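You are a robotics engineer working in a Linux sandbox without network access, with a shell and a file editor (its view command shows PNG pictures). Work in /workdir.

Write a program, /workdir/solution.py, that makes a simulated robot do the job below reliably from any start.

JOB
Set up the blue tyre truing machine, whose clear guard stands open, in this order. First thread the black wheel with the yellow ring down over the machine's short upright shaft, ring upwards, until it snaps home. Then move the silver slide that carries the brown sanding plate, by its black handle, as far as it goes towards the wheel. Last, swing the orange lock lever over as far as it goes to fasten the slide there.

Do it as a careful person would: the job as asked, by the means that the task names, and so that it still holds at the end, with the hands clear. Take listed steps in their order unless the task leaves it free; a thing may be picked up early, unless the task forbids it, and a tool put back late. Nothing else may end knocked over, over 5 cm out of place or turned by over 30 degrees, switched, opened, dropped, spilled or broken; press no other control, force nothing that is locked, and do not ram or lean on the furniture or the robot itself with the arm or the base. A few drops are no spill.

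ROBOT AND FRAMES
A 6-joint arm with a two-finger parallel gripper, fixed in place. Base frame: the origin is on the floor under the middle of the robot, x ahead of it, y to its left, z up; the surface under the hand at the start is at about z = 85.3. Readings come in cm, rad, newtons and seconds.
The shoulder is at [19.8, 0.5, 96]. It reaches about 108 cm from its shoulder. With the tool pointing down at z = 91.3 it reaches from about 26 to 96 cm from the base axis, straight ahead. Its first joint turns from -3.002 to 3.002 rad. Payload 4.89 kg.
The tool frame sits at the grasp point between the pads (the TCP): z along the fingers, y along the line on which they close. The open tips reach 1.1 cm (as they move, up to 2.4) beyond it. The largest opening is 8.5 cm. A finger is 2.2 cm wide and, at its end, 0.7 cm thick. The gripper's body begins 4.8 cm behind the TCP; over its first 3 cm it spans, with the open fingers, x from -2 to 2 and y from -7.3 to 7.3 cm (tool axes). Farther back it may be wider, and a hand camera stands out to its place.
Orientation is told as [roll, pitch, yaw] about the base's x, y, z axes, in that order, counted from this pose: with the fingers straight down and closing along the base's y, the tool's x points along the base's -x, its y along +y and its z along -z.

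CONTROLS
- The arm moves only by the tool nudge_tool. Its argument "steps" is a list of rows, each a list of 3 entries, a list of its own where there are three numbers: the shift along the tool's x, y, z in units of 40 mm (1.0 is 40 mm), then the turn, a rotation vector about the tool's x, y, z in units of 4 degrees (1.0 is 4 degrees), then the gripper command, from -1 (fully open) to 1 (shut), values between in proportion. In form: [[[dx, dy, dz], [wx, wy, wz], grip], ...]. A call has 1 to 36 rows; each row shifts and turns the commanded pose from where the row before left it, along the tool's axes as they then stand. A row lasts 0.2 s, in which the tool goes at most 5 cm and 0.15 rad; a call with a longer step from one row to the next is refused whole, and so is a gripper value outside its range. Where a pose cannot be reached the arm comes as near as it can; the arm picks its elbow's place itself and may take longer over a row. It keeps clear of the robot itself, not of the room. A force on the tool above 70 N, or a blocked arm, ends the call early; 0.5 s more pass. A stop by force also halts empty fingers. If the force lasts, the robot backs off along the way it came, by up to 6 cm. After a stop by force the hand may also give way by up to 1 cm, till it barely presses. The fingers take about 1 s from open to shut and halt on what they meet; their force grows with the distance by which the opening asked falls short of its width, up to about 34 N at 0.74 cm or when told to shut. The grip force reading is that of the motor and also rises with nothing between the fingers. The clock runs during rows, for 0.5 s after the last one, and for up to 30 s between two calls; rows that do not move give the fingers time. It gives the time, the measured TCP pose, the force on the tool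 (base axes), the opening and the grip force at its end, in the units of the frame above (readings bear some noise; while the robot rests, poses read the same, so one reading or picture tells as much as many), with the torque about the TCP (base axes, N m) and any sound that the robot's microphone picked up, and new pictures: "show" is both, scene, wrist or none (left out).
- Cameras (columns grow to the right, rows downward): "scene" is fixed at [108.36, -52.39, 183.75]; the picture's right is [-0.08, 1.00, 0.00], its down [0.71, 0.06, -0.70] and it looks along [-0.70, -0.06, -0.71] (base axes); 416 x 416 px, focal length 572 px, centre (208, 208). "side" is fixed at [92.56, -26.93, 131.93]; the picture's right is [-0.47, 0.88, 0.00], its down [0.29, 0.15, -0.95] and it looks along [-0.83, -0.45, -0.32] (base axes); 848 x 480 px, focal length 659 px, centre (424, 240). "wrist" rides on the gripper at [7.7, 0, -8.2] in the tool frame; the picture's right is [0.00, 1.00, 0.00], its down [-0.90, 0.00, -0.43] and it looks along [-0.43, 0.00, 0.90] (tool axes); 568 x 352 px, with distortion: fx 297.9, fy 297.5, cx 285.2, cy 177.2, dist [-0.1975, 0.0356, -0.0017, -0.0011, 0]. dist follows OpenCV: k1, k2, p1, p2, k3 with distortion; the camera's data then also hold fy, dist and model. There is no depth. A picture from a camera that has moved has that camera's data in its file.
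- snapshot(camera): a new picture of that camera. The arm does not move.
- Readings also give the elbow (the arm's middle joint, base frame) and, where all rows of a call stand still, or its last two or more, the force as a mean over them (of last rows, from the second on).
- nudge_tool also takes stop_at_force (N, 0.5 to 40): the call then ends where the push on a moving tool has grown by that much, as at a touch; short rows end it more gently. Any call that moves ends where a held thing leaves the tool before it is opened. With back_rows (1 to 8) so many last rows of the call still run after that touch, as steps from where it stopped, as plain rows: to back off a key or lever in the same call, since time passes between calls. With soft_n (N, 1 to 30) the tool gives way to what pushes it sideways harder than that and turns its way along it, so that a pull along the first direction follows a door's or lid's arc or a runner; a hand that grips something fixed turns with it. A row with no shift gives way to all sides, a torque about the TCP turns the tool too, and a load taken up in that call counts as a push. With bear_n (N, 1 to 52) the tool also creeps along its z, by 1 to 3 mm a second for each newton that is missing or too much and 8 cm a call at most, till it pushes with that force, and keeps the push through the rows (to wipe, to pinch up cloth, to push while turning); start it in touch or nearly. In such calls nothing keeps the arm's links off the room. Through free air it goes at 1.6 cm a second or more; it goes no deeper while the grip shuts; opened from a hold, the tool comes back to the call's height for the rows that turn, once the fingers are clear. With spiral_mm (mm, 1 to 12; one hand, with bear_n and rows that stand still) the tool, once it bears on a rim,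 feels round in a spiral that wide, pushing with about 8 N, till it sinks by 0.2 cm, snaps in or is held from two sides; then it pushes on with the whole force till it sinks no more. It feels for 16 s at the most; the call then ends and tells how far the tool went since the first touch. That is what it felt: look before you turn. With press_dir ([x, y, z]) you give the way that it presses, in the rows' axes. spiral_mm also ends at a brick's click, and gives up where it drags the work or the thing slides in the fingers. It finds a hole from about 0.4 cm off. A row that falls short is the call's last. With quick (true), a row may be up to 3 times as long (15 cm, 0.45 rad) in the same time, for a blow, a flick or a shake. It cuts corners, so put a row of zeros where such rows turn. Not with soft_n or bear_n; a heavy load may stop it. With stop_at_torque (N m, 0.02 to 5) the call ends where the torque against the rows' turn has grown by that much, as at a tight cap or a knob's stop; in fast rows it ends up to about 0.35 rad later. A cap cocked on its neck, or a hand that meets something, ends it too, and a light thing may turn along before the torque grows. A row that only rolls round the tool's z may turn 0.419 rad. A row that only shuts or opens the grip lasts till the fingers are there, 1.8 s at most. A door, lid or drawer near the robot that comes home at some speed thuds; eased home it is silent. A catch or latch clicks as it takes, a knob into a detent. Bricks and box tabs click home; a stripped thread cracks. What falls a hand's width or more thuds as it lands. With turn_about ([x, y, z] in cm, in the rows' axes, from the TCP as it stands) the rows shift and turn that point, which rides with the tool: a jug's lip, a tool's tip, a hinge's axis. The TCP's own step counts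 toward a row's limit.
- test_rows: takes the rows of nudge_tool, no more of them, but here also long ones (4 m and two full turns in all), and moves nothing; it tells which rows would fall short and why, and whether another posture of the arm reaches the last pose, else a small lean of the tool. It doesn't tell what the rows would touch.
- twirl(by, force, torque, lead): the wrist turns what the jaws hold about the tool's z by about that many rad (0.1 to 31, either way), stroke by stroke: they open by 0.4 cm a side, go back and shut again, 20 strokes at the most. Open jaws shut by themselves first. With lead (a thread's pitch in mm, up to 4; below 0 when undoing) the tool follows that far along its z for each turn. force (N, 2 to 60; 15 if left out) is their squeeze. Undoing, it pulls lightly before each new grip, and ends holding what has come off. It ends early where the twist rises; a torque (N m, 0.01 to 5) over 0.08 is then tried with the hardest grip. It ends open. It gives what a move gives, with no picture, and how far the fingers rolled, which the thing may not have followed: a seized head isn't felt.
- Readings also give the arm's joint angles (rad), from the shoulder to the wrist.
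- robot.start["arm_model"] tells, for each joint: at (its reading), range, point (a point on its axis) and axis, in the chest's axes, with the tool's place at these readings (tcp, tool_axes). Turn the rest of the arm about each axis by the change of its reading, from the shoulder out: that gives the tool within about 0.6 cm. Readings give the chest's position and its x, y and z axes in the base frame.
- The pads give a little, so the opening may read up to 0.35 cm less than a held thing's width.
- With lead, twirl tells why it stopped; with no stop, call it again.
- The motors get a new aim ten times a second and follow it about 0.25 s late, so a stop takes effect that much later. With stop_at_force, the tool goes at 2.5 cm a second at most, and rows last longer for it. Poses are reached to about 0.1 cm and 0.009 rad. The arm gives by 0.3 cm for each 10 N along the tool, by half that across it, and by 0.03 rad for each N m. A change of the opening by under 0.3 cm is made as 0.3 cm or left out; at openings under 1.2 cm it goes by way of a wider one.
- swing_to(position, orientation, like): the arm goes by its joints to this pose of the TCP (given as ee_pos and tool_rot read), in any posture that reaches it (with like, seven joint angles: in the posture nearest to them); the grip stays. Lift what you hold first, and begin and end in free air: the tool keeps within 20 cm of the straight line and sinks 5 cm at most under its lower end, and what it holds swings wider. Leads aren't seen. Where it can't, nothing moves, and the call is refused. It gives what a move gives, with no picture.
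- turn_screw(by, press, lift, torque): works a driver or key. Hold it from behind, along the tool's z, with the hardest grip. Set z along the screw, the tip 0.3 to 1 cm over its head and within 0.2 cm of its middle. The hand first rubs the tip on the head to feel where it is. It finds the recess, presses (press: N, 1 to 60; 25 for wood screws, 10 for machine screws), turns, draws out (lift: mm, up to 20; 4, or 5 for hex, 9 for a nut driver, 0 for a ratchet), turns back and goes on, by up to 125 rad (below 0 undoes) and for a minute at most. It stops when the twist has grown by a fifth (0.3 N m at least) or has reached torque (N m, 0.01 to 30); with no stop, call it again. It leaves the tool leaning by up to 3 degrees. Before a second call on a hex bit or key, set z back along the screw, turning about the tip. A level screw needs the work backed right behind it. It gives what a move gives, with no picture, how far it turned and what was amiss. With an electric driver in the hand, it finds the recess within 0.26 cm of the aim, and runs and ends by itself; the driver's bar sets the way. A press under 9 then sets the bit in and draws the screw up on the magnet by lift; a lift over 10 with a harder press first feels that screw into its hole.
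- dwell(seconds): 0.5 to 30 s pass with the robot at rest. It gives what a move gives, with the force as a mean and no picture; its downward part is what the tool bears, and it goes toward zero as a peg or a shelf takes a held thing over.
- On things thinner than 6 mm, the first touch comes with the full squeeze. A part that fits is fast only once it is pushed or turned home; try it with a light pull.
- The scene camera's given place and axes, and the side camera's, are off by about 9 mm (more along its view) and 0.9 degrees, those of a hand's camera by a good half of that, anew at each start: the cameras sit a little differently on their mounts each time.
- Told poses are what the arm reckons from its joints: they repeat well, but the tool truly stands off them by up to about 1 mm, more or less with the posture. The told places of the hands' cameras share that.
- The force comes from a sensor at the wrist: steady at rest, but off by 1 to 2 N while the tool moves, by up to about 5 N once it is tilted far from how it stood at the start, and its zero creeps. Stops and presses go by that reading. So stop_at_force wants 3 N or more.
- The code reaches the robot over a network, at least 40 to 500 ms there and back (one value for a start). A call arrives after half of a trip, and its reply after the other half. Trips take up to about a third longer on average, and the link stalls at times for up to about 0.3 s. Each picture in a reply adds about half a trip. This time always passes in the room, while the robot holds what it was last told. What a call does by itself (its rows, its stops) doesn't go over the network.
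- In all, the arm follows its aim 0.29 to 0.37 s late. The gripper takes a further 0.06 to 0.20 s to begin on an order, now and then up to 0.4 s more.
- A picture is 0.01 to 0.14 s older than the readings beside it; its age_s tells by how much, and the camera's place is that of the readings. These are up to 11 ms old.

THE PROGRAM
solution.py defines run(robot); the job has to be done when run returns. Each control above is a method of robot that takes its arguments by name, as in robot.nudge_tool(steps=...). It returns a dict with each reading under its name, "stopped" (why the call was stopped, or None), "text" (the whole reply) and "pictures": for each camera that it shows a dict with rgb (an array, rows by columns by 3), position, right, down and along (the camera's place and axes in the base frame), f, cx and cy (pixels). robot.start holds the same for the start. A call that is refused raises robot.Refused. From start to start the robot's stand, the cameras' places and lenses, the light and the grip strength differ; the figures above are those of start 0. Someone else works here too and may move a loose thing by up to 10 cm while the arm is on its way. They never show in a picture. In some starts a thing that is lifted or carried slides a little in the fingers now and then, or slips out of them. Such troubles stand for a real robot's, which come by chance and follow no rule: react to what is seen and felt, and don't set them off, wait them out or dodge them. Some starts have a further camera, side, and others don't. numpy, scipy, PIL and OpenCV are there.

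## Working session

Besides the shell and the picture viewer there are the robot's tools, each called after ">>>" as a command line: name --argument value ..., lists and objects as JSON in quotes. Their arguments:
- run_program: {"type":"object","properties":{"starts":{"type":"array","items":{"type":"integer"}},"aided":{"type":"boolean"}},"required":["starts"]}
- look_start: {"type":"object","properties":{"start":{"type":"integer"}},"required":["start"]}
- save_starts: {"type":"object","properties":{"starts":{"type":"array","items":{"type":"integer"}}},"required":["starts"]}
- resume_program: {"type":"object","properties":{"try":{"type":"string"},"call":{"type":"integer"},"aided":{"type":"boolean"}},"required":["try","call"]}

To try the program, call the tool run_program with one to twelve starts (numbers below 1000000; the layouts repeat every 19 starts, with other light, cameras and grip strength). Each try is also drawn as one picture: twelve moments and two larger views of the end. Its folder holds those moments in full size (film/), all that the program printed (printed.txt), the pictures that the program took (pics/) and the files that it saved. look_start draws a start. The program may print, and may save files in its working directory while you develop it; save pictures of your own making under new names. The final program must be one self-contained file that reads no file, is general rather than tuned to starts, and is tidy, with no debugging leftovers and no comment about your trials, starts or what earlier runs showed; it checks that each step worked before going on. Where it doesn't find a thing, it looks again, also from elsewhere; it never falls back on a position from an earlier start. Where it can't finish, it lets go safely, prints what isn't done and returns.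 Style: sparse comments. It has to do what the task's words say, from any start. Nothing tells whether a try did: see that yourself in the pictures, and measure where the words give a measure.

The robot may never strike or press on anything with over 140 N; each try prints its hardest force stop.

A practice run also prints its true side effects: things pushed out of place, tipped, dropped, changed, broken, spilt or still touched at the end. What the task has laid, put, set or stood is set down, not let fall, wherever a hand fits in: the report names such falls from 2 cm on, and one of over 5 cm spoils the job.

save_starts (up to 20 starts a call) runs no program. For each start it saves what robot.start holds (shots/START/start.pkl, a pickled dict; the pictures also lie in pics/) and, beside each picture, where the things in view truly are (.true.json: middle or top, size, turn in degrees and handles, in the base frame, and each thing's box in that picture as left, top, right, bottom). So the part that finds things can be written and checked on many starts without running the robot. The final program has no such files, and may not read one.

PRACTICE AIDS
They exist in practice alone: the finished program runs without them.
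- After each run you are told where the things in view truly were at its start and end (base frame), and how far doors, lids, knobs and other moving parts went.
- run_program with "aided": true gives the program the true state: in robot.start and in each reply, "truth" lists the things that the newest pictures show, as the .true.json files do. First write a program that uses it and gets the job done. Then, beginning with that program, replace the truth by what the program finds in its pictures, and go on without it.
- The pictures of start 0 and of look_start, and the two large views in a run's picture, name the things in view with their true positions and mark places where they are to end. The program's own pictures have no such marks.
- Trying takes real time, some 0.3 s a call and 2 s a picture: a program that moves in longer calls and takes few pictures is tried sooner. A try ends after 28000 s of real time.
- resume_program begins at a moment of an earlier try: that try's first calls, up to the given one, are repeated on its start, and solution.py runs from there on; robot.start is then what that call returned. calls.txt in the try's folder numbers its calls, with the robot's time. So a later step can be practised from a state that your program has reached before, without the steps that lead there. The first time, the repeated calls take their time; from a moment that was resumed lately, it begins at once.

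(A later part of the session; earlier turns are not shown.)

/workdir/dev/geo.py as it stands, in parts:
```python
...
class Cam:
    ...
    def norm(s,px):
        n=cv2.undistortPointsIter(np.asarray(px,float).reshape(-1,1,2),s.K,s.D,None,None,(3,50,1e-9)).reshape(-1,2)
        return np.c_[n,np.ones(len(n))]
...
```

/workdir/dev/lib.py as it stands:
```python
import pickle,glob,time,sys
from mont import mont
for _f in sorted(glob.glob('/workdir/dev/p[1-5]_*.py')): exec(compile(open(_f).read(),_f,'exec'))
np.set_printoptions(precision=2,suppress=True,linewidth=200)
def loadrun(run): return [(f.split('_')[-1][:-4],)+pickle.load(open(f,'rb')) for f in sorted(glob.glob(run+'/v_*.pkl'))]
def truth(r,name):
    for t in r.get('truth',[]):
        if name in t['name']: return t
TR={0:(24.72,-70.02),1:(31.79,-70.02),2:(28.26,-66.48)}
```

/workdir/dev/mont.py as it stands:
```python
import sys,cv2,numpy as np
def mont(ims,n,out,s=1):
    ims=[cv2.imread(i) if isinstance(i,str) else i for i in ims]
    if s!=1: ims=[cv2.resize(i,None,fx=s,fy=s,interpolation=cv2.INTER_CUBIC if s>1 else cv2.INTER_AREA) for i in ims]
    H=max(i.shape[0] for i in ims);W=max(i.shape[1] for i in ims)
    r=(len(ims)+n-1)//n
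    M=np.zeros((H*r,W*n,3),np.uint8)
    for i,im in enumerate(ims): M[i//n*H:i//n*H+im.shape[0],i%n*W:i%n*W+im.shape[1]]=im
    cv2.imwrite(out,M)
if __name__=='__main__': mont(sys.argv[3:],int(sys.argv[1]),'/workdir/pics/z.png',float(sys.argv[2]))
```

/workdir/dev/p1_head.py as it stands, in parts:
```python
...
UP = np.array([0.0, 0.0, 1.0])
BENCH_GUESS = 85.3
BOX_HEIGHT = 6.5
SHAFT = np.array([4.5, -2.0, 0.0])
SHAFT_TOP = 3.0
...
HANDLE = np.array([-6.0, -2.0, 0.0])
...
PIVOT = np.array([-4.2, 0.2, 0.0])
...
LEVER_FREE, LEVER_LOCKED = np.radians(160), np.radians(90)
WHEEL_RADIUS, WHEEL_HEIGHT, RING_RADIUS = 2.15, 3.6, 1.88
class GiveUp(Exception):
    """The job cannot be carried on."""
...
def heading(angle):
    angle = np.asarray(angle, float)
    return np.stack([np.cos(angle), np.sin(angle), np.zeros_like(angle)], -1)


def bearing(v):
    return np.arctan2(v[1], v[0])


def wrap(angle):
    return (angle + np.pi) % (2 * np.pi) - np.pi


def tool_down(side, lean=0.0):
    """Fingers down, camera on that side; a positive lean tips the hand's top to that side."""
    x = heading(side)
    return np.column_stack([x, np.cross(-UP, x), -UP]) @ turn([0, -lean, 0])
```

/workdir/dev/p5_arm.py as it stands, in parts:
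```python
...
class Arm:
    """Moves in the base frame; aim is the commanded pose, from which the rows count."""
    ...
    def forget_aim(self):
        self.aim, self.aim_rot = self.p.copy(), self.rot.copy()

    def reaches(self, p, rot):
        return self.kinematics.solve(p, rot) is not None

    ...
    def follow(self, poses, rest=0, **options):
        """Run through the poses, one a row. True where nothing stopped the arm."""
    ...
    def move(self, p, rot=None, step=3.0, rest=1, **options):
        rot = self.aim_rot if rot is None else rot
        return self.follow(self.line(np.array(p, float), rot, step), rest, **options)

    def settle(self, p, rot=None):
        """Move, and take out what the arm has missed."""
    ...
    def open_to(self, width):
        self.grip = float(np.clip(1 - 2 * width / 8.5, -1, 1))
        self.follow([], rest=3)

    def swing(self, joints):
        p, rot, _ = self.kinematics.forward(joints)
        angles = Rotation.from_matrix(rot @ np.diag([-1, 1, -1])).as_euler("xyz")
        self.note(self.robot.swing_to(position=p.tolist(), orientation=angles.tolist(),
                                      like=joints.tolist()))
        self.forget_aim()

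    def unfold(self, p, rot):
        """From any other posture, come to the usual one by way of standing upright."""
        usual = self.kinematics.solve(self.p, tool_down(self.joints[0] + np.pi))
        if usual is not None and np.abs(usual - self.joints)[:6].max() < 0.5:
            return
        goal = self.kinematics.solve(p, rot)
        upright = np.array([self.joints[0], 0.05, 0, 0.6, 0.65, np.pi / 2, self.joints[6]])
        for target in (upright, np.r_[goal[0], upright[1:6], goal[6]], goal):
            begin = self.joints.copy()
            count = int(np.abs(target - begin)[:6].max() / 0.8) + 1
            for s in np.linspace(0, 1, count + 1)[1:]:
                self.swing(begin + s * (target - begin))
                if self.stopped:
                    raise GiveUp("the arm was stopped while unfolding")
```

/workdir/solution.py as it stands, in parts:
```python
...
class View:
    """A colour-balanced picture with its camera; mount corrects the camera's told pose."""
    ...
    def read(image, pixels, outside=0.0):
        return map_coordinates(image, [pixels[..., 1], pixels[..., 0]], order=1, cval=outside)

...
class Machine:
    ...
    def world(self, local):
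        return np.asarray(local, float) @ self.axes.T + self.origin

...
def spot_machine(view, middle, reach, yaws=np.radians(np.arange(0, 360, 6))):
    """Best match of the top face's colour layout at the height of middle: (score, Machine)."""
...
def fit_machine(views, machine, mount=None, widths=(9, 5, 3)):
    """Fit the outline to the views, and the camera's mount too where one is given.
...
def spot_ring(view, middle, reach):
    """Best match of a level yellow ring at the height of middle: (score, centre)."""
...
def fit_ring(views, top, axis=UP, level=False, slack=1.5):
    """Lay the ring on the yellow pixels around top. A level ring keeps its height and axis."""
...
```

View /workdir/pics/z.png

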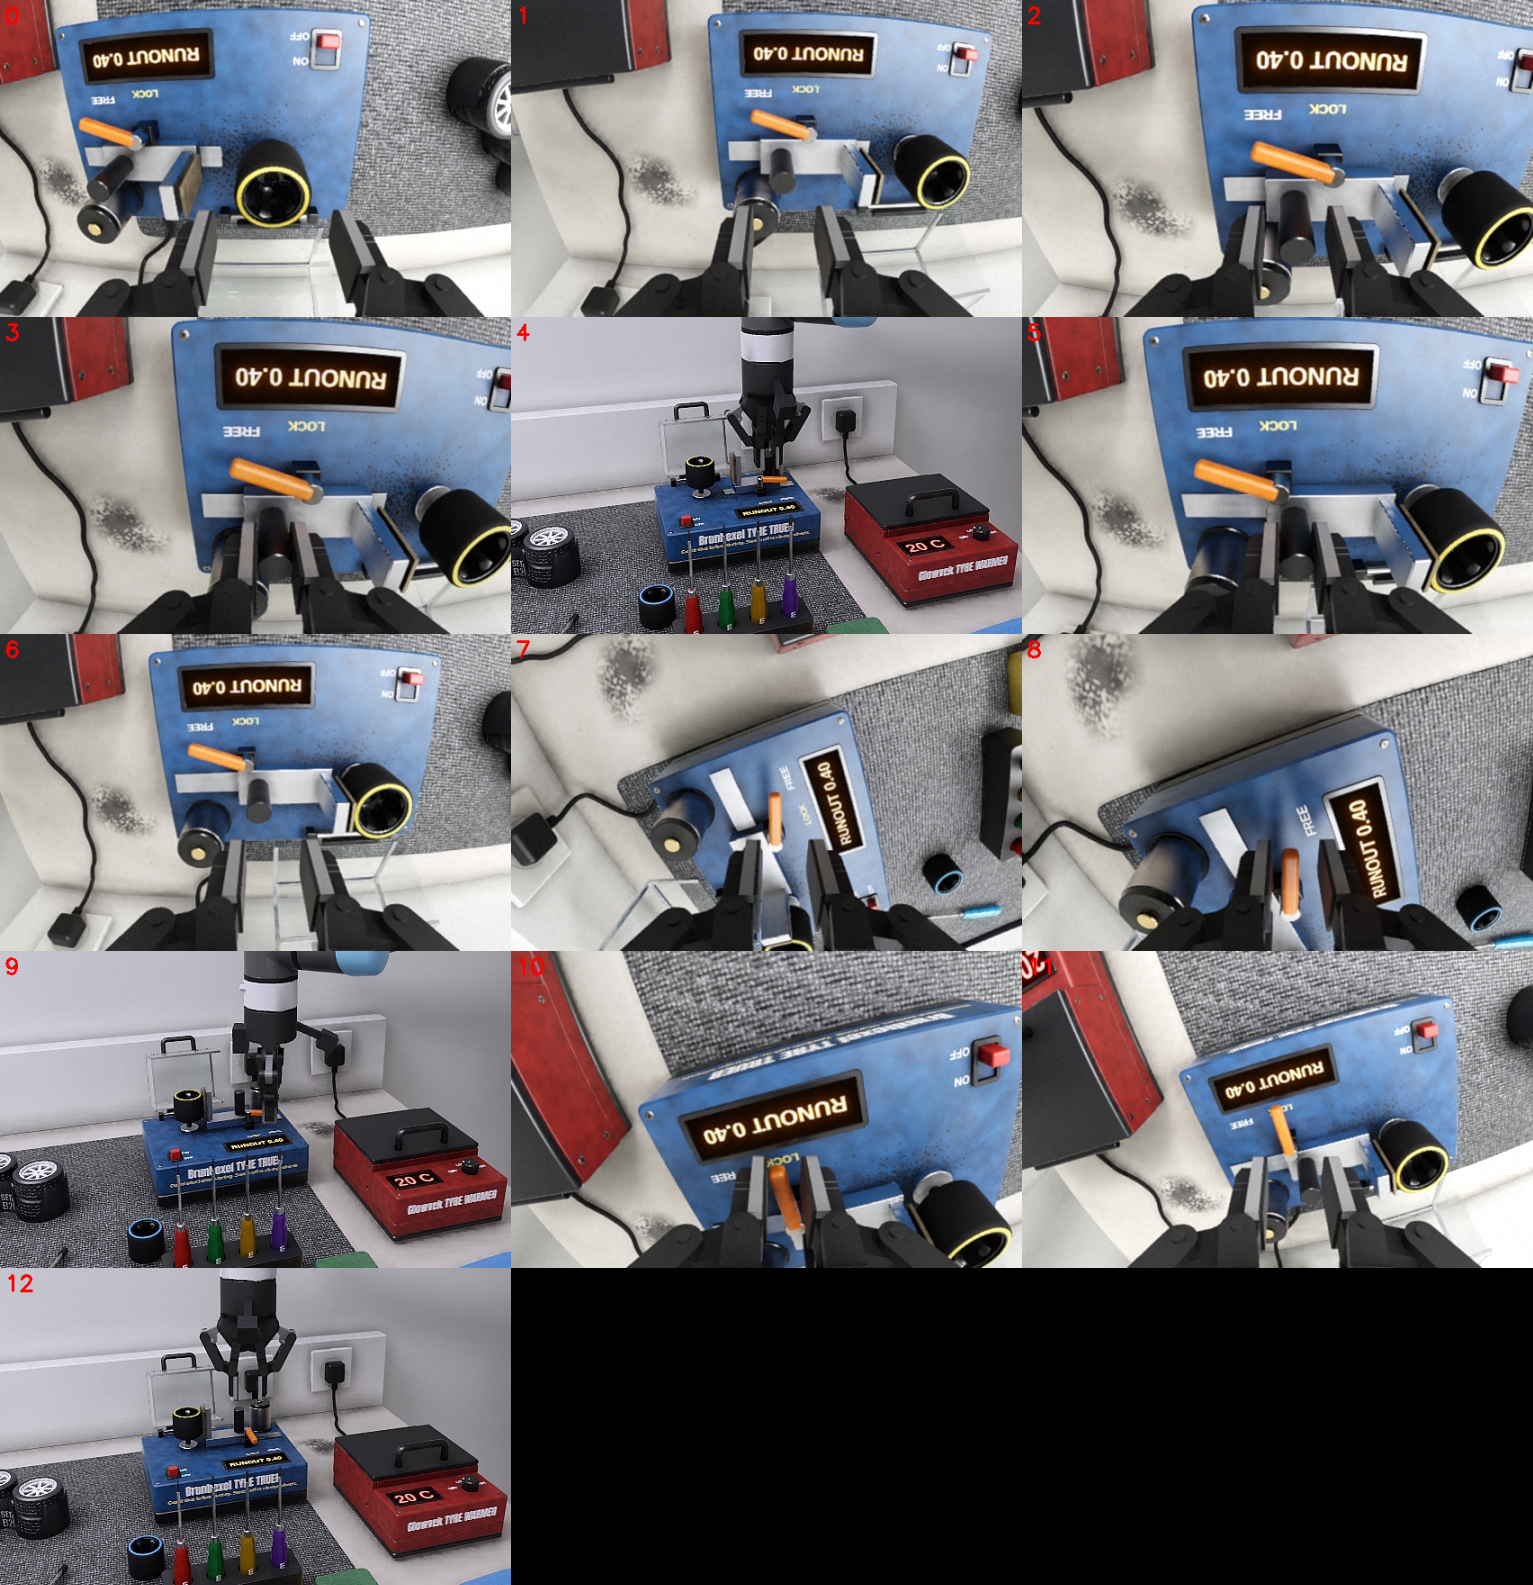

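```bash
cd /workdir/dev; python3 - <<'E'
s=open('p5_arm.py').read()
i=s.index('    def unfold(')
s=s[:i]+'''    def within_reach(self, p, rot):
        """The nearest place to p, on the way to the arm's base, that the tool can take."""
        inward = -heading(bearing(p - self.kinematics.base))
        for distance in np.arange(0, 40, 0.5):
            if self.reaches(p + distance * inward, rot):
                return p + distance * inward
        raise GiveUp("a place is out of reach")

    def travel(self, p, rot, height):
        """Go to p, or as near as the arm reaches, crossing at that height at least."""
        if self.p[2] < height - 0.5:
            self.move(self.within_reach(np.r_[self.aim[:2], height], self.aim_rot), rest=0)
        if p[2] < height - 0.5:
            self.move(self.within_reach(np.r_[p[:2], height], rot), rot, rest=0)
        return self.move(self.within_reach(p, rot), rot, rest=2)

    def unfold(self):
        """Bring an arm that is bent over backwards round its mast and into the usual posture."""
        if self.joints[1] > -0.8:
            return
        begin, clear = self.joints.copy(), self.joints.copy()
        clear[[0, 6]] = 0.3
        self.follow([self.kinematics.forward(joints)[:2] for joints in np.linspace(begin, clear, 30)])
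        for joints in np.linspace(clear, [0.3, 0, 0, 1.2, 1.2, np.pi / 2, 0.3], 4)[1:]:
            if self.stopped:
                raise GiveUp("the arm was stopped while it unfolded")
            self.swing(joints)


'''
open('p5_arm.py','w').write(s)
E
cat > p6_job.py <<'E'
# ---------------------------------------------------------------- the job

class Job:
    def __init__(self, robot):
        self.robot, self.arm = robot, Arm(robot)
        self.mount, self.machine, self.wheel_place = np.zeros(6), None, None
        self.fixed_cameras = [name for name in robot.start["pictures"] if name != "wrist"]
        self.fixed_views = [View(robot.start["pictures"][name]) for name in self.fixed_cameras]

    def look(self):
        return View(self.robot.snapshot(camera="wrist")["pictures"]["wrist"], self.mount)

    def over_machine(self, local, side=0.0, lean=0.0):
        machine = self.machine
        self.arm.travel(machine.world(local), tool_down(machine.front + side, lean),
                        machine.origin[2] + min(local[2], CROSSING))

    def refit(self, view):
        machine, _, agree = fit_machine([view], self.machine)
        if agree[0] > 0.45:
            self.machine = machine
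        return agree[0] > 0.45

    def find_machine(self):
        self.arm.unfold()
        spotted = [spot_machine(view, UP * (BENCH_GUESS + BOX_HEIGHT), 110) for view in self.fixed_views]
        for score, guess in sorted(spotted, key=lambda s: -s[0]):
            if score > 0.8 and self.measure_machine(guess):
                return
        raise GiveUp("the machine was not found")

    def measure_machine(self, guess):
        """Fit the machine and the hand camera's mount to views from several sides."""
        self.machine = guess
        self.over_machine([0, 4, 24])
        views = [self.look()]
        score, spotted = spot_machine(views[0], guess.origin, 25)
        if score < 1.0:
            return False
        self.machine = fit_machine(views, spotted)[0]
        for local, side, lean in (([-4, 2, 16], 70, 20), ([0, 4, 15], 0, 22),
                                  ([3, 3, 16], -75, 0), ([1, 1, 15], 0, 0)):
            self.over_machine(local, np.radians(side), np.radians(lean))
            views.append(self.look())
        machine, mount, agree = fit_machine(views, self.machine, self.mount, (18, 10, 5, 3))
        if np.median(agree) < 0.5:
            return False
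        self.machine, self.mount = machine, mount
        return True

    def standing_wheel(self, view, near, reach):
        score, top = spot_ring(view, np.r_[near[:2], self.machine.bench + WHEEL_HEIGHT], reach)
        if score < 0.5:
            return None
        wheel = fit_ring([view], top, level=True)
        return wheel if wheel.seen > 0.6 else None

    def find_wheel(self):
        machine, arm = self.machine, self.arm
        level = np.r_[machine.origin[:2], machine.bench + WHEEL_HEIGHT]
        places = [] if self.wheel_place is None else [self.wheel_place]
        places += [top for score, top in sorted((spot_ring(view, level, 60) for view in self.fixed_views),
                                                key=lambda s: -s[0]) if score > 0.4]
        for place in places:
            arm.travel(np.r_[place[:2], level[2] + 18], tool_down(machine.front), machine.origin[2] + CROSSING)
            wheel = self.standing_wheel(self.look(), place, 25)
            if wheel:
                return wheel
        raise GiveUp("the wheel was not found")

    def grasp_pose(self, wheel):
        for lean in np.radians(np.arange(0, 41, 5)):
            side = self.machine.front if lean == 0 else bearing(self.arm.kinematics.base - wheel.top)
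            rot = tool_down(side, lean)
            p = wheel.top - 0.5 * UP
            if self.arm.reaches(p - 5 * rot[:, 2], rot):
                return p, rot
        raise GiveUp("the wheel is out of reach")

    def pick(self, wheel):
        arm = self.arm
        arm.open_to(WHEEL_OPENING)
        for _ in range(3):
            self.wheel_place = wheel.top
            p, rot = self.grasp_pose(wheel)
            arm.travel(p - 5 * rot[:, 2], rot, arm.p[2])
            planned, wheel = wheel, self.standing_wheel(self.look(), wheel.top, 14)
            if wheel is None:
                return False
            if np.linalg.norm(wheel.top - planned.top) < 1.0:
                break
        else:
            return False
        p = p + wheel.top - planned.top
        arm.settle(p - 3.2 * rot[:, 2])
        if not arm.move(arm.aim + 3.2 * rot[:, 2], step=0.4, stop_at_force=6):
            return False
        arm.open_to(0)
        return abs(arm.width - 2 * WHEEL_RADIUS) < 0.4

    def held_wheel(self):
        arm, view = self.arm, self.look()
        self.refit(view)
        if arm.width < 3.0:
            return None
        wheel = fit_ring([view], arm.p + arm.rot @ self.in_hand[0], arm.rot @ self.in_hand[1])
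        if wheel.seen < 0.5:
            return None
        self.in_hand = (wheel.top - arm.p) @ arm.rot, wheel.axis @ arm.rot
        return wheel

    def bring(self, wheel, height):
        """Stand the held wheel upright, its foot at that height over the shaft's root."""
        arm = self.arm
        lean = np.arctan2(self.in_hand[1][0], -self.in_hand[1][2])
        rot = tool_down(self.machine.front, -lean if abs(lean) > 0.035 else 0)
        foot = self.machine.world(SHAFT + height * UP)
        return foot - rot @ arm.rot.T @ (wheel.foot - arm.p), rot

    def thread(self):
        arm = self.arm
        self.in_hand = (0.5 * UP) @ arm.rot, UP @ arm.rot
        wheel = self.held_wheel()
        if wheel is None:
            return False
        p, rot = self.bring(wheel, 7.0)
        arm.move(arm.aim - 4 * arm.rot[:, 2], step=1.5, rest=0)
        arm.travel(p, rot, p[2])
        for height in (SHAFT_TOP + 0.5, SHAFT_TOP + 0.5, SHAFT_TOP + 0.5, None):
            wheel = self.held_wheel()
            if wheel is None:
                return False
            p, rot = self.bring(wheel, SHAFT_TOP + 0.5)
            if np.linalg.norm((p - arm.p)[:2]) < 0.08 and abs(p[2] - arm.p[2]) < 0.3 or height is None:
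                break
            arm.settle(p, rot)
        foot = self.machine.local(wheel.foot)[2] - arm.p[2]
        arm.move(arm.aim - 2.2 * UP, step=0.15, stop_at_force=5)
        down = (-UP @ arm.rot).tolist()
        if foot + arm.p[2] > 2.55:
            arm.follow([], rest=4, bear_n=12, spiral_mm=4, press_dir=down)
        arm.sounds.clear()
        for force in (25, 35):
            arm.follow([], rest=10, bear_n=force, press_dir=down)
            if any("snap" in sound or "click" in sound for sound in arm.sounds):
                break
        arm.open_to(5.5)
        arm.forget_aim()
        arm.move(arm.aim + 6 * UP, step=1.5)
        return True

    def fit_wheel(self):
        for _ in range(5):
            if self.pick(self.find_wheel()) and self.thread():
                return
            self.arm.open_to(WHEEL_OPENING)
        raise GiveUp("the wheel did not go onto the shaft")

    def push_slide(self):
        arm = self.arm
        self.over_machine(HANDLE + 11 * UP)
        arm.open_to(3.0)
        self.refit(self.look())
        machine = self.machine
        forward = machine.axes[:, 0]
        arm.settle(machine.world(HANDLE + [0.1, 0, 8.5]), tool_down(machine.front))
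        arm.move(arm.aim - 2.9 * UP, step=0.4, stop_at_force=6)
        arm.open_to(0)
        arm.move(arm.aim + 2.1 * forward, step=0.3, stop_at_force=12)
        for _ in range(14):
            arm.move(arm.aim + 0.08 * forward, rest=2)
            if -arm.force @ forward > 9:
                break
        arm.open_to(2.8)
        arm.forget_aim()
        arm.move(arm.aim + 5.4 * UP, step=1.5)

    def swing_lever(self):
        arm = self.arm

        def fork(angle, height=4.2):
            return (self.machine.world(PIVOT + 3.0 * heading(angle) + height * UP),
                    tool_down(self.machine.yaw + angle))

        self.refit(self.look())
        arm.move(*fork(LEVER_FREE, 11))
        arm.open_to(2.2)
        arm.settle(*fork(LEVER_FREE, 8))
        arm.move(arm.aim - 3.8 * UP, step=0.4, stop_at_force=6)
        arm.open_to(1.3)
        arm.follow([fork(a) for a in np.linspace(LEVER_FREE, LEVER_LOCKED, 15)], stop_at_force=12)
        for angle in LEVER_LOCKED - np.radians(np.arange(2, 20, 2)):
            arm.move(*fork(angle), rest=2)
            if arm.force @ arm.rot[:, 1] ** 1 > 7 or -arm.force @ arm.rot[:, 1] > 7:
                break
        arm.open_to(2.6)
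        arm.forget_aim()
        arm.move(arm.aim + 7 * UP, step=1.5)


def run(robot):
    job = Job(robot)
    job.find_machine()
    job.fit_wheel()
    job.push_slide()
    job.swing_lever()
    job.over_machine([0, 1, 15])
    job.look()
E
cat >> p1_head.py <<'E'
E
python3 - <<'E'
s=open('/workdir/dev/p1_head.py').read()
s=s.replace("1.88\n","1.88\nWHEEL_OPENING = 5.8\nCROSSING = 14.0\n")
open('/workdir/dev/p1_head.py','w').write(s)
E
cat > dbg.py <<'E'


import functools as _ft
np.set_printoptions(precision=2, suppress=True, linewidth=200)
_LOG = open("log.txt", "w")
def _log(*a):
    print(*a, file=_LOG, flush=True)
def _fmt(x):
    if isinstance(x, Wheel): return f"W(top {x.top} ax {x.axis} seen {x.seen:.2f})"
    if isinstance(x, Machine): return f"M({x.origin} {np.degrees(wrap(x.yaw)):.1f})"
    if isinstance(x, (View, Job, Arm)): return ""
    if isinstance(x, np.ndarray) and x.ndim == 2 and x.shape == (3, 3): return f"R(side {np.degrees(bearing(x[:,0])):.0f} lean {np.degrees(np.arcsin(np.clip(-x[2,0],-1,1))):.0f})"
    if isinstance(x, np.ndarray) and x.size > 30: return "arr"
    if isinstance(x, (tuple, list)): return "(" + " ".join(_fmt(y) for y in x[:8]) + ")"
    if isinstance(x, float): return f"{x:.2f}"
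    return str(x)[:100]
_depth = [0]
def _wrap(f, name):
    @_ft.wraps(f)
    def g(*a, **k):
        _log("  " * _depth[0] + ">", name, _fmt(a)); _depth[0] += 1
        try: r = f(*a, **k)
        finally: _depth[0] -= 1
        if r is not None: _log("  " * _depth[0] + "<", name, _fmt(r))
        return r
    return g
for _n, _f in list(vars(Job).items()):
    if callable(_f) and not _n.startswith("_") and _n not in ("look", "over_machine") and not isinstance(_f, staticmethod): setattr(Job, _n, _wrap(_f, _n))
for _n in ("fit_machine", "spot_machine", "spot_ring", "fit_ring"):
    def _mk(f, n):
        def g(*a, **k):
            r = f(*a, **k); _log("  " * _depth[0] + "=", n, _fmt(r)); return r
        return g
    globals()[_n] = _mk(globals()[_n], _n)
class _Robot:
    def __init__(s, r): s.r, s.start, s.Refused, s.n = r, r.start, r.Refused, 0
    def __getattr__(s, name):
        def call(**k):
            r = getattr(s.r, name)(**k); s.n += 1
            t = [(x["centre"], x.get("tilt")) for x in r.get("truth", []) if "yellow" in x["name"]]
            opts = {a: b for a, b in k.items() if a not in ("steps", "show", "press_dir")}
            extra = [l for l in r["text"].splitlines() if l.startswith("heard") or "spiral" in l or "short" in l]
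            if "ee_pos" in r:
                _log("  " * _depth[0] + f"#{s.n} {r['time_s']}", len(k.get("steps", [])), opts or "", r["ee_pos"], "F", r.get("mean force", r["contact_force"]), "w", r["gripper_width"], r["stopped"] or "", extra or "", t or "")
                if r["stopped"] and "force" not in r["stopped"] or (extra and "snap" not in extra[0]): print(f"#{s.n}", r["stopped"], extra)
            else: _log("  " * _depth[0] + f"#{s.n}", name, opts, t or "")
            return r
        return call
_run = run
def run(robot):
    _run(_Robot(robot))
E
cat > mk.sh <<'E'
#!/bin/bash
cd /workdir/dev
if [ "$1" = final ]; then cat p[1-9]_*.py > ../solution.py; else cat p[1-9]_*.py dbg.py > ../solution.py; fi
python3 -m py_compile ../solution.py && wc -l ../solution.py
E
chmod +x mk.sh; ./mk.sh; sed -i 's/p\[1-5\]_/p[1-9]_/' lib.py
```

```text
767 ../solution.py
```

>>> run_program --starts '[0,1,17]' --aided true

```text
start 0: the program ran to its end; ended at 122 s after 73 calls; force stops 0; side effects: none; picture: runs/015_start0/film.png
truly, at the start (base frame, cm): truer arbor middle [26.5, -74.6, 93.8], turned to 0.0 degrees (shut 0.0, open 360.0); truer feed slide middle [20.7, -68.8, 93.8], slid to 0.0 (shut 0.0, open 2.6); truer feed lock lever middle [21.3, -65.7, 94.2], turned to 0.0 degrees (shut 0.0, open 70.0); tyre warmer lid middle [15.5, -45.3, 93.4], turned to -0.0 degrees (shut 0.0, open 105.0); sprung abrasive plate middle [23.1, -71.2, 95.8], slid to -0.0 (shut 0.0, open 0.3); warmer heat dial middle [19.4, -35.5, 92.5], turned to 0.0 degrees (shut 0.0, open 140.0); tyre warmer middle [17.7, -43.1, 88.9], turned 135.0 degrees; tyre truer middle [24.7, -70.0, 90.9], turned 135.0 degrees; truer power switch middle [34.6, -71.4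, 92.4], slid to 0.0 (shut 0.0, open 1.0); truer guard middle [19.0, -81.7, 96.5], turned to 105.0 degrees (shut 0.0, open 105.0); hex driver middle [42.5, -51.7, 93.8], turned 135.0 degrees; hex driver middle [45.0, -54.2, 93.8], turned 135.0 degrees; tyre truer plug middle [1.7, -77.5, 94.2], turned 135.0 degrees; hex driver middle [47.6, -56.8, 93.8], turned 135.0 degrees; tyre warmer cord middle [-0.8, -58.3, 86.1]; driver stand middle [46.3, -55.5, 87.6], turned 135.0 degrees
truly, at the end (base frame, cm): truer arbor middle [26.5, -74.6, 93.8], turned to 0.5 degrees (shut 0.0, open 360.0); truer feed slide middle [22.5, -70.6, 93.8], slid to 2.59 (shut 0.0, open 2.6); truer feed lock lever middle [22.8, -66.0, 94.2], turned to 70.0 degrees (shut 0.0, open 70.0); sprung abrasive plate middle [24.9, -73.0, 95.8], slid to 0.07 (shut 0.0, open 0.3); yellow-ringed rear wheel middle [26.5, -74.6, 95.7], turned 146.0 degrees; truer power switch middle [34.7, -71.4, 92.4], slid to 0.0 (shut 0.0, open 1.0); truer guard middle [19.0, -81.7, 96.5], turned to 105.0 degrees (shut 0.0, open 105.0); tyre truer middle [24.8, -70.0, 90.9], turned 135.0 degrees; tyre truer plug middle [1.7, -77.5, 94.2], turned 135.0 degrees; tyre truer cord middle [7.3, -74.7, 86.7]; blue-ringed rear wheel middle [46.0, -67.9, 87.1], turned -175.0 degrees; tyre warmer lid middle [15.5, -45.3, 93.4], turned to -0.0 degrees (shut 0.0, open 105.0); hex driver middle [42.5, -51.7, 93.8], turned 135.0 degrees; hex driver middle [45.0, -54.2, 93.8], turned 135.0 degrees; hex driver middle [47.6, -56.8, 93.8], turned 135.0 degrees; treaded touring wheel middle [45.0, -86.6, 89.8], turned -162.0 degrees
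truly, parts that move: truer arbor turns from 0 (shut) to 360 (open) degrees: 0 at the start, 0 to 0.5 on the way, 0.5 at the end; truer feed slide slides from 0 (shut) to 26 (open) mm: 0 at the start, 0 to 26 on the way, 25.9 at the end; truer feed lock lever turns from 0 (shut) to 70 (open) degrees: 0 at the start, 0 to 70 on the way, 70 at the end; tyre warmer lid turns from 0 (shut) to 105 (open) degrees: -0 at the start, -0 to -0 on the way, -0 at the end; sprung abrasive plate slides from 0 (shut) to 3 (open) mm: -0 at the start, -0 to 0.8 on the way, 0.7 at the end; warmer heat dial turns from 0 (shut) to 140 (open) degrees: 0 at the start, 0 to 0 on the way, 0 at the end; truer power switch slides from 0 (shut) to 10 (open) mm: 0 at the start, 0 to 0 on the way, 0 at the end; truer guard turns from 0 (shut) to 105 (open) degrees: 105 at the start, 105 to 105 on the way, 105 at the end

start 1: the program ran to its end; ended at 130 s after 71 calls; force stops 0; side effects: none; picture: runs/015_start1/film.png
truly, at the start (base frame, cm): truer arbor middle [33.6, -74.6, 93.8], turned to 0.0 degrees (shut 0.0, open 360.0); truer feed slide middle [27.7, -68.8, 93.8], slid to 0.0 (shut 0.0, open 2.6); truer feed lock lever middle [28.4, -65.7, 94.2], turned to 0.0 degrees (shut 0.0, open 70.0); tyre warmer lid middle [22.6, -45.3, 93.4], turned to -0.0 degrees (shut 0.0, open 105.0); sprung abrasive plate middle [30.2, -71.2, 95.8], slid to -0.0 (shut 0.0, open 0.3); warmer heat dial middle [26.4, -35.5, 92.5], turned to 0.0 degrees (shut 0.0, open 140.0); tyre warmer middle [24.7, -43.1, 88.9], turned 135.0 degrees; tyre truer middle [31.8, -70.0, 90.9], turned 135.0 degrees; truer power switch middle [41.7, -71.4, 92.4], slid to 0.0 (shut 0.0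, open 1.0); truer guard middle [26.0, -81.7, 96.5], turned to 105.0 degrees (shut 0.0, open 105.0); tyre warmer cord middle [6.3, -58.3, 86.1]; hex driver middle [49.6, -51.7, 93.8], turned 135.0 degrees; tyre truer plug middle [8.8, -77.5, 94.2], turned 135.0 degrees; hex driver middle [52.1, -54.2, 93.8], turned 135.0 degrees; tyre warmer plug middle [-2.6, -66.2, 94.2], turned 135.0 degrees; tyre truer cord middle [14.3, -74.7, 86.7]
truly, at the end (base frame, cm): truer arbor middle [33.6, -74.6, 93.8], turned to 2.2 degrees (shut 0.0, open 360.0); truer feed slide middle [29.6, -70.6, 93.8], slid to 2.59 (shut 0.0, open 2.6); truer feed lock lever middle [29.9, -66.0, 94.2], turned to 70.0 degrees (shut 0.0, open 70.0); sprung abrasive plate middle [32.0, -73.0, 95.8], slid to 0.07 (shut 0.0, open 0.3); yellow-ringed rear wheel middle [33.6, -74.6, 95.7], turned 147.0 degrees; truer power switch middle [41.7, -71.4, 92.4], slid to 0.0 (shut 0.0, open 1.0); truer guard middle [26.0, -81.7, 96.5], turned to 105.0 degrees (shut 0.0, open 105.0); tyre truer middle [31.8, -70.0, 90.9], turned 135.0 degrees; tyre truer plug middle [8.8, -77.5, 94.2], turned 135.0 degrees; tyre truer cord middle [14.4, -74.7, 86.7]; blue-ringed rear wheel middle [53.0, -67.9, 87.1], turned -175.0 degrees; tyre warmer lid middle [22.6, -45.3, 93.4], turned to -0.0 degrees (shut 0.0, open 105.0); hex driver middle [49.6, -51.7, 93.8], turned 135.0 degrees; hex driver middle [52.1, -54.2, 93.8], turned 135.0 degrees; hex driver middle [54.7, -56.8, 93.8], turned 135.0 degrees; treaded touring wheel middle [52.1, -86.6, 89.8], turned -162.0 degrees
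truly, parts that move: truer arbor turns from 0 (shut) to 360 (open) degrees: 0 at the start, 0 to 2.2 on the way, 2.2 at the end; truer feed slide slides from 0 (shut) to 26 (open) mm: 0 at the start, 0 to 26 on the way, 25.9 at the end; truer feed lock lever turns from 0 (shut) to 70 (open) degrees: 0 at the start, 0 to 70 on the way, 70 at the end; tyre warmer lid turns from 0 (shut) to 105 (open) degrees: -0 at the start, -0 to -0 on the way, -0 at the end; sprung abrasive plate slides from 0 (shut) to 3 (open) mm: -0 at the start, -0 to 0.7 on the way, 0.7 at the end; warmer heat dial turns from 0 (shut) to 140 (open) degrees: 0 at the start, 0 to 0 on the way, 0 at the end; truer power switch slides from 0 (shut) to 10 (open) mm: 0 at the start, 0 to 0 on the way, 0 at the end; truer guard turns from 0 (shut) to 105 (open) degrees: 105 at the start, 105 to 105 on the way, 105 at the end

start 17: the program ran to its end; ended at 130 s after 79 calls; force stops 0; side effects: none; picture: runs/015_start17/film.png
truly, at the start (base frame, cm): truer arbor middle [30.1, -71.1, 93.8], turned to 0.0 degrees (shut 0.0, open 360.0); truer feed slide middle [24.2, -65.2, 93.8], slid to 0.0 (shut 0.0, open 2.6); truer feed lock lever middle [24.9, -62.2, 94.2], turned to 0.0 degrees (shut 0.0, open 70.0); tyre warmer plug middle [-6.1, -62.7, 94.2], turned 135.0 degrees; tyre warmer lid middle [19.0, -41.8, 93.4], turned to -0.0 degrees (shut 0.0, open 105.0); tyre warmer cord middle [2.7, -54.7, 86.1]; warmer heat dial middle [22.9, -32.0, 92.5], turned to 0.0 degrees (shut 0.0, open 140.0); tyre warmer middle [21.2, -39.6, 88.9], turned 135.0 degrees
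truly, at the end (base frame, cm): truer arbor middle [30.1, -71.1, 93.8], turned to 0.5 degrees (shut 0.0, open 360.0); truer feed slide middle [26.0, -67.1, 93.8], slid to 2.59 (shut 0.0, open 2.6); truer feed lock lever middle [26.4, -62.5, 94.2], turned to 70.0 degrees (shut 0.0, open 70.0); sprung abrasive plate middle [28.5, -69.5, 95.8], slid to 0.06 (shut 0.0, open 0.3); yellow-ringed rear wheel middle [30.1, -71.1, 95.7], turned 148.0 degrees; truer power switch middle [38.2, -67.9, 92.4], slid to 0.0 (shut 0.0, open 1.0); truer guard middle [22.5, -78.2, 96.5], turned to 105.0 degrees (shut 0.0, open 105.0); tyre truer middle [28.3, -66.5, 90.9], turned 135.0 degrees; tyre truer plug middle [5.2, -74.0, 94.2], turned 135.0 degrees; tyre truer cord middle [10.8, -71.1, 86.7]; blue-ringed rear wheel middle [49.5, -64.3, 87.1], turned -175.0 degrees; tyre warmer lid middle [19.0, -41.8, 93.4], turned to -0.0 degrees (shut 0.0, open 105.0); hex driver middle [46.0, -48.2, 93.8], turned 135.0 degrees; hex driver middle [48.6, -50.7, 93.8], turned 135.0 degrees; hex driver middle [51.1, -53.2, 93.8], turned 135.0 degrees; treaded touring wheel middle [48.5, -83.1, 89.8], turned -162.0 degrees
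truly, parts that move: truer arbor turns from 0 (shut) to 360 (open) degrees: 0 at the start, 0 to 0.5 on the way, 0.5 at the end; truer feed slide slides from 0 (shut) to 26 (open) mm: 0 at the start, 0 to 26 on the way, 25.9 at the end; truer feed lock lever turns from 0 (shut) to 70 (open) degrees: 0 at the start, 0 to 70 on the way, 70 at the end; tyre warmer lid turns from 0 (shut) to 105 (open) degrees: -0 at the start, -0 to -0 on the way, -0 at the end; warmer heat dial turns from 0 (shut) to 140 (open) degrees: 0 at the start, 0 to 0 on the way, 0 at the end; sprung abrasive plate slides from 0 (shut) to 3 (open) mm: -0 at the start, -0 to 0.7 on the way, 0.6 at the end; truer power switch slides from 0 (shut) to 10 (open) mm: 0 at the start, 0 to 0 on the way, 0 at the end; truer guard turns from 0 (shut) to 105 (open) degrees: 105 at the start, 105 to 105 on the way, 105 at the end
```

```bash
cd /workdir; cut -c1-190 runs/015_start1/log.txt
```

```text
> find_machine ()
  = spot_machine (1.34 M([ 32.  -72.   91.8] -42.0))
  = spot_machine (1.33 M([ 31.  -71.   91.8] -42.0))
  > measure_machine ( M([ 32.  -72.   91.8] -42.0))
    #1 6.5 20  [34.74, -69.04, 115.83] F [-0.32, 0.64, 0.77] w 8.51   
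    #2 snapshot {'camera': 'wrist'} 
    = spot_machine (1.42 M([ 32.5 -70.   91.8] -42.0))
    = fit_machine (M([ 32.14 -69.71  92.1 ] -44.8) [] [0.87])
    #3 10.7 12  [30.74, -65.49, 108.18] F [0.14, -0.14, 0.94] w 8.51   
    #4 snapshot {'camera': 'wrist'} 
    #5 14.5 12  [34.97, -66.86, 107.2] F [-0.82, 1.39, 0.34] w 8.51   
    #6 snapshot {'camera': 'wrist'} 
    #7 18.4 13  [36.42, -69.68, 108.14] F [0.31, 0.58, 0.16] w 8.51   [([58.0, -72.1, 87.1], 0)]
    #8 snapshot {'camera': 'wrist'} [([58.0, -72.1, 87.1], 0)]
    #9 22.4 13  [33.52, -69.67, 107.19] F [1.02, 0.57, 0.16] w 8.51   
    #10 snapshot {'camera': 'wrist'} 
    = fit_machine (M([ 31.79 -70.15  91.62] -45.0) [-0.12  0.08  0.65 -0.01  0.    0.  ] [0.87 0.8  0.88 0.83 0.86])
  < measure_machine True
> fit_wheel ()
  > find_wheel ()
    = spot_ring (1.00 [ 57.59 -74.35  88.72])
    = spot_ring (0.99 [ 56.99 -72.95  88.72])
    #11 26.6 9  [53.88, -68.91, 106.86] F [0.71, 0.85, 0.77] w 8.51   [([58.0, -72.1, 87.1], 0)]
    #12 snapshot {'camera': 'wrist'} [([58.0, -72.1, 87.1], 0)]
    > standing_wheel (  [ 57.59 -74.35  88.72] 25)
      = spot_ring (1.00 [ 57.99 -72.15  88.72])
      = fit_ring W(top [ 57.99 -72.25  88.72] ax [0. 0. 1.] seen 1.00)
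    < standing_wheel W(top [ 57.99 -72.25  88.72] ax [0. 0. 1.] seen 1.00)
  < find_wheel W(top [ 57.99 -72.25  88.72] ax [0. 0. 1.] seen 1.00)
  > pick ( W(top [ 57.99 -72.25  88.72] ax [0. 0. 1.] seen 1.00))
    #13 29.5 3  [53.87, -68.91, 106.85] F [0.87, 0.29, 0.29] w 5.85   [([58.0, -72.1, 87.1], 0)]
    > grasp_pose ( W(top [ 57.99 -72.25  88.72] ax [0. 0. 1.] seen 1.00))
    < grasp_pose ([ 57.99 -72.25  88.22] R(side 45 lean -0))
    #14 30.8 1  [55.0, -68.16, 106.96] F [0.2, 0.9, 0.2] w 5.85   [([58.0, -72.1, 87.1], 0)]
    #15 33.1 7  [58.07, -72.19, 93.27] F [0.49, 0.6, 0.42] w 5.85   [([58.0, -72.1, 87.1], 0)]
    #16 snapshot {'camera': 'wrist'} [([58.0, -72.1, 87.1], 0)]
    > standing_wheel (  [ 57.99 -72.25  88.72] 14)
      = spot_ring (1.00 [ 57.99 -72.25  88.72])
      = fit_ring W(top [ 57.98 -72.29  88.72] ax [0. 0. 1.] seen 1.00)
    < standing_wheel W(top [ 57.98 -72.29  88.72] ax [0. 0. 1.] seen 1.00)
    #17 35.0 2  [58.06, -72.2, 91.57] F [0.1, 0.9, 0.7] w 5.85   [([58.0, -72.1, 87.1], 0)]
    #18 36.3 2  [57.96, -72.24, 91.47] F [0.5, 0.3, 1.2] w 5.85   [([58.0, -72.1, 87.1], 0)]
    #19 37.6 2  [58.03, -72.32, 91.37] F [0.5, 1.2, 0.3] w 5.85   [([58.0, -72.1, 87.1], 0)]
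    #20 38.9 2  [58.02, -72.32, 91.37] F [0.4, 1.5, 0.2] w 5.85   [([58.0, -72.1, 87.1], 0)]
    #21 41.8 10 {'stop_at_force': 6} [57.92, -72.3, 88.18] F [0.1, 0.6, 1.7] w 5.85   [([58.0, -72.1, 87.1], 0)]
    #22 43.9 3  [57.92, -72.29, 88.2] F [-0.19, 0.55, 1.63] w 4.31   [([58.0, -72.1, 87.1], 0)]
  < pick True
  > thread ()
    > held_wheel ()
      #23 snapshot {'camera': 'wrist'} [([58.0, -72.1, 87.1], 0)]
      > refit ( )
        = fit_machine (M([ 31.79 -70.15  91.62] -45.0) None [0.])
      < refit False
      = fit_ring W(top [ 57.96 -72.34  88.7 ] ax [-0.01 -0.01  1.  ] seen 0.99)
    < held_wheel W(top [ 57.96 -72.34  88.7 ] ax [-0.01 -0.01  1.  ] seen 0.99)
    > bring ( W(top [ 57.96 -72.34  88.7 ] ax [-0.01 -0.01  1.  ] seen 0.99) 7.00)
    < bring ([ 33.48 -74.73 101.72] R(side 45 lean -0))
    #24 46.0 3  [57.94, -72.3, 92.17] F [0.8, 0.9, -0.5] w 4.31   [([58.0, -72.1, 91.1], 0)]
    #25 47.8 4  [56.16, -69.89, 101.79] F [0.8, 0.3, -1.0] w 4.31   [([56.2, -69.7, 100.7], 0)]
    #26 50.7 10  [33.48, -74.68, 101.77] F [0.15, 0.61, 0.17] w 4.31   [([33.6, -74.5, 100.7], 0)]
    > held_wheel ()
      #27 snapshot {'camera': 'wrist'} [([33.6, -74.5, 100.7], 0)]
      > refit ( )
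        = fit_machine (M([ 31.8  -70.15  91.61] -45.0) [] [0.8])
      < refit True
      = fit_ring W(top [ 33.51 -74.74 102.25] ax [-0.01 -0.01  1.  ] seen 1.00)
    < held_wheel W(top [ 33.51 -74.74 102.25] ax [-0.01 -0.01  1.  ] seen 1.00)
    > bring ( W(top [ 33.51 -74.74 102.25] ax [-0.01 -0.01  1.  ] seen 1.00) 3.50)
    < bring ([ 33.5  -74.73  98.23] R(side 45 lean -0))
    #28 52.8 3  [33.52, -74.76, 98.26] F [-0.2, 0.7, 0.8] w 4.31   [([33.6, -74.6, 97.2], 0)]
    #29 54.1 2  [33.52, -74.76, 98.27] F [-0.5, 0.9, 0.8] w 4.31   [([33.6, -74.6, 97.2], 0)]
    #30 55.4 2  [33.48, -74.64, 98.26] F [0.1, 0.7, 0.5] w 4.31   [([33.6, -74.5, 97.2], 0)]
    #31 56.7 2  [33.53, -74.76, 98.14] F [-0.2, 0.7, -0.1] w 4.31   [([33.6, -74.6, 97.1], 0)]
    > held_wheel ()
      #32 snapshot {'camera': 'wrist'} [([33.6, -74.6, 97.1], 0)]
      > refit ( )
        = fit_machine (M([ 31.8  -70.18  91.64] -45.0) [] [0.69])
      < refit True
      = fit_ring W(top [ 33.55 -74.83  98.67] ax [-0.02 -0.    1.  ] seen 1.00)
    < held_wheel W(top [ 33.55 -74.83  98.67] ax [-0.02 -0.    1.  ] seen 1.00)
    > bring ( W(top [ 33.55 -74.83  98.67] ax [-0.02 -0.    1.  ] seen 1.00) 3.50)
    < bring ([ 33.49 -74.73  98.21] R(side 45 lean -0))
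    #33 60.5 16 {'stop_at_force': 5} [33.53, -74.76, 96.9] F [0.5, 0.3, 1.0] w 4.31 stopped in row 12: the force on the tool changed by as much as was asked; the commanded pose now lies on t
    #34 63.4 10 {'bear_n': 25} [33.47, -74.77, 96.45] F [-1.03, 3.19, 19.48] w 4.31  ['heard: snap'] [([33.6, -74.6, 95.7], 0)]
    #35 66.2 3  [33.47, -74.77, 96.45] F [-0.01, 0.67, 0.99] w 5.52   [([33.6, -74.6, 95.7], 0)]
    #36 68.3 6  [33.58, -74.72, 101.17] F [0.4, 0.7, -0.1] w 5.52   [([33.6, -74.6, 95.7], 0)]
  < thread True
> push_slide ()
  #37 69.4 1  [33.61, -74.76, 102.58] F [0.2, 0.4, 0.0] w 5.52   [([33.6, -74.6, 95.7], 0)]
  #38 71.5 6  [26.15, -67.39, 102.58] F [-0.61, 0.49, -0.06] w 5.52   [([33.6, -74.6, 95.7], 0)]
  #39 73.5 3  [26.16, -67.39, 102.58] F [-0.1, 0.13, -0.21] w 3.0   [([33.6, -74.6, 95.7], 0)]
  #40 snapshot {'camera': 'wrist'} [([33.6, -74.6, 95.7], 0)]
  > refit ( )
    = fit_machine (M([ 31.76 -70.17  91.59] -45.0) [] [0.71])
  < refit True
  #41 75.2 2  [26.18, -67.51, 100.07] F [0.1, 0.6, 0.7] w 3.0   [([33.6, -74.6, 95.7], 0)]
  #42 76.5 2  [26.16, -67.39, 100.08] F [0.1, 0.4, 0.6] w 3.0   [([33.6, -74.6, 95.7], 0)]
  #43 79.2 9 {'stop_at_force': 6} [26.17, -67.45, 97.22] F [0.3, -0.1, 0.6] w 3.0   [([33.6, -74.6, 95.7], 0)]
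  #44 81.1 3  [26.16, -67.44, 97.24] F [-0.16, 0.56, 0.98] w 1.6   [([33.6, -74.6, 95.7], 0)]
  #45 83.7 8 {'stop_at_force': 12} [27.61, -68.91, 97.22] F [-2.1, 0.2, 0.4] w 1.6   [([33.6, -74.6, 95.7], 0)]
  #46 85.2 3  [27.69, -68.97, 97.24] F [-2.79, 0.25, 0.63] w 1.6   [([33.6, -74.6, 95.7], 0)]
  #47 86.7 3  [27.7, -68.97, 97.24] F [-2.51, -0.19, 0.67] w 1.6   [([33.6, -74.6, 95.7], 0)]
  #48 88.2 3  [27.79, -69.05, 97.25] F [-2.87, 0.13, 0.44] w 1.6   [([33.6, -74.6, 95.7], 0)]
  #49 89.7 3  [27.83, -69.11, 97.22] F [-3.23, -0.1, 0.38] w 1.6   [([33.6, -74.6, 95.7], 0)]
  #50 91.2 3  [27.88, -69.16, 97.22] F [-3.94, 0.36, 0.29] w 1.6   [([33.6, -74.6, 95.7], 0)]
  #51 92.7 3  [27.94, -69.18, 97.23] F [-4.45, 0.87, 0.28] w 1.6   [([33.6, -74.6, 95.7], 0)]
  #52 94.2 3  [27.94, -69.18, 97.23] F [-5.24, 1.86, 0.44] w 1.6   [([33.6, -74.6, 95.7], 0)]
  #53 95.8 3  [27.95, -69.18, 97.23] F [-6.75, 5.19, 0.58] w 1.6   [([33.6, -74.6, 95.7], 0)]
  #54 97.3 3  [27.95, -69.19, 97.23] F [-8.21, 8.56, 0.89] w 1.6   [([33.6, -74.6, 95.7], 0)]
  #55 100.0 3  [27.94, -69.18, 97.22] F [-0.48, 0.62, 0.05] w 2.83   [([33.6, -74.6, 95.7], 0)]
  #56 102.0 5  [28.13, -69.32, 102.58] F [-0.5, 0.7, -0.8] w 2.83   [([33.6, -74.6, 95.7], 0)]
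> swing_lever ()
  #57 snapshot {'camera': 'wrist'} [([33.6, -74.6, 95.7], 0)]
  > refit ( )
    = fit_machine (M([ 31.78 -70.17  91.6 ] -45.0) [] [0.7])
  < refit True
  #58 105.6 11  [27.94, -64.57, 102.59] F [0.2, -0.2, 0.4] w 2.83   [([33.6, -74.6, 95.7], 0)]
  #59 107.3 3  [27.88, -64.46, 102.62] F [0.12, -0.3, 0.62] w 2.24   [([33.6, -74.6, 95.7], 0)]
  #60 109.0 3  [27.93, -64.58, 99.57] F [-0.2, 0.8, 0.6] w 2.24   [([33.6, -74.6, 95.7], 0)]
  #61 110.3 2  [27.69, -64.34, 99.6] F [0.3, 0.0, 0.3] w 2.24   [([33.6, -74.6, 95.7], 0)]
  #62 113.4 11 {'stop_at_force': 6} [27.72, -64.32, 95.83] F [-0.1, -0.1, 0.5] w 2.24   [([33.6, -74.6, 95.7], 0)]
  #63 115.1 3  [27.72, -64.32, 95.83] F [-0.08, 0.15, 0.45] w 1.37   [([33.6, -74.6, 95.7], 0)]
  #64 119.0 15 {'stop_at_force': 12} [31.23, -65.14, 95.77] F [-1.9, 2.3, 0.1] w 1.4   [([33.6, -74.6, 95.7], 0)]
  #65 120.5 3  [31.22, -65.15, 95.77] F [-4.82, 2.88, 0.58] w 1.43   [([33.6, -74.6, 95.7], 0)]
  #66 122.1 3  [31.2, -65.16, 95.77] F [-6.12, 5.52, -0.05] w 1.48   [([33.6, -74.6, 95.7], 0)]
  #67 124.6 3  [31.19, -65.11, 95.76] F [-0.32, 0.62, -0.5] w 2.55   [([33.6, -74.6, 95.7], 0)]
  #68 126.8 6  [31.39, -65.23, 102.82] F [-0.4, 0.1, -0.6] w 2.55   [([33.6, -74.6, 95.7], 0)]
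#69 127.9 1  [31.41, -65.26, 105.68] F [0.0, 0.4, -0.3] w 2.55   [([33.6, -74.6, 95.7], 0)]
#70 129.6 4  [32.62, -69.54, 106.64] F [0.27, 0.51, 0.32] w 2.55   [([33.6, -74.6, 95.7], 0)]
#71 snapshot {'camera': 'wrist'} [([33.6, -74.6, 95.7], 0)]
```

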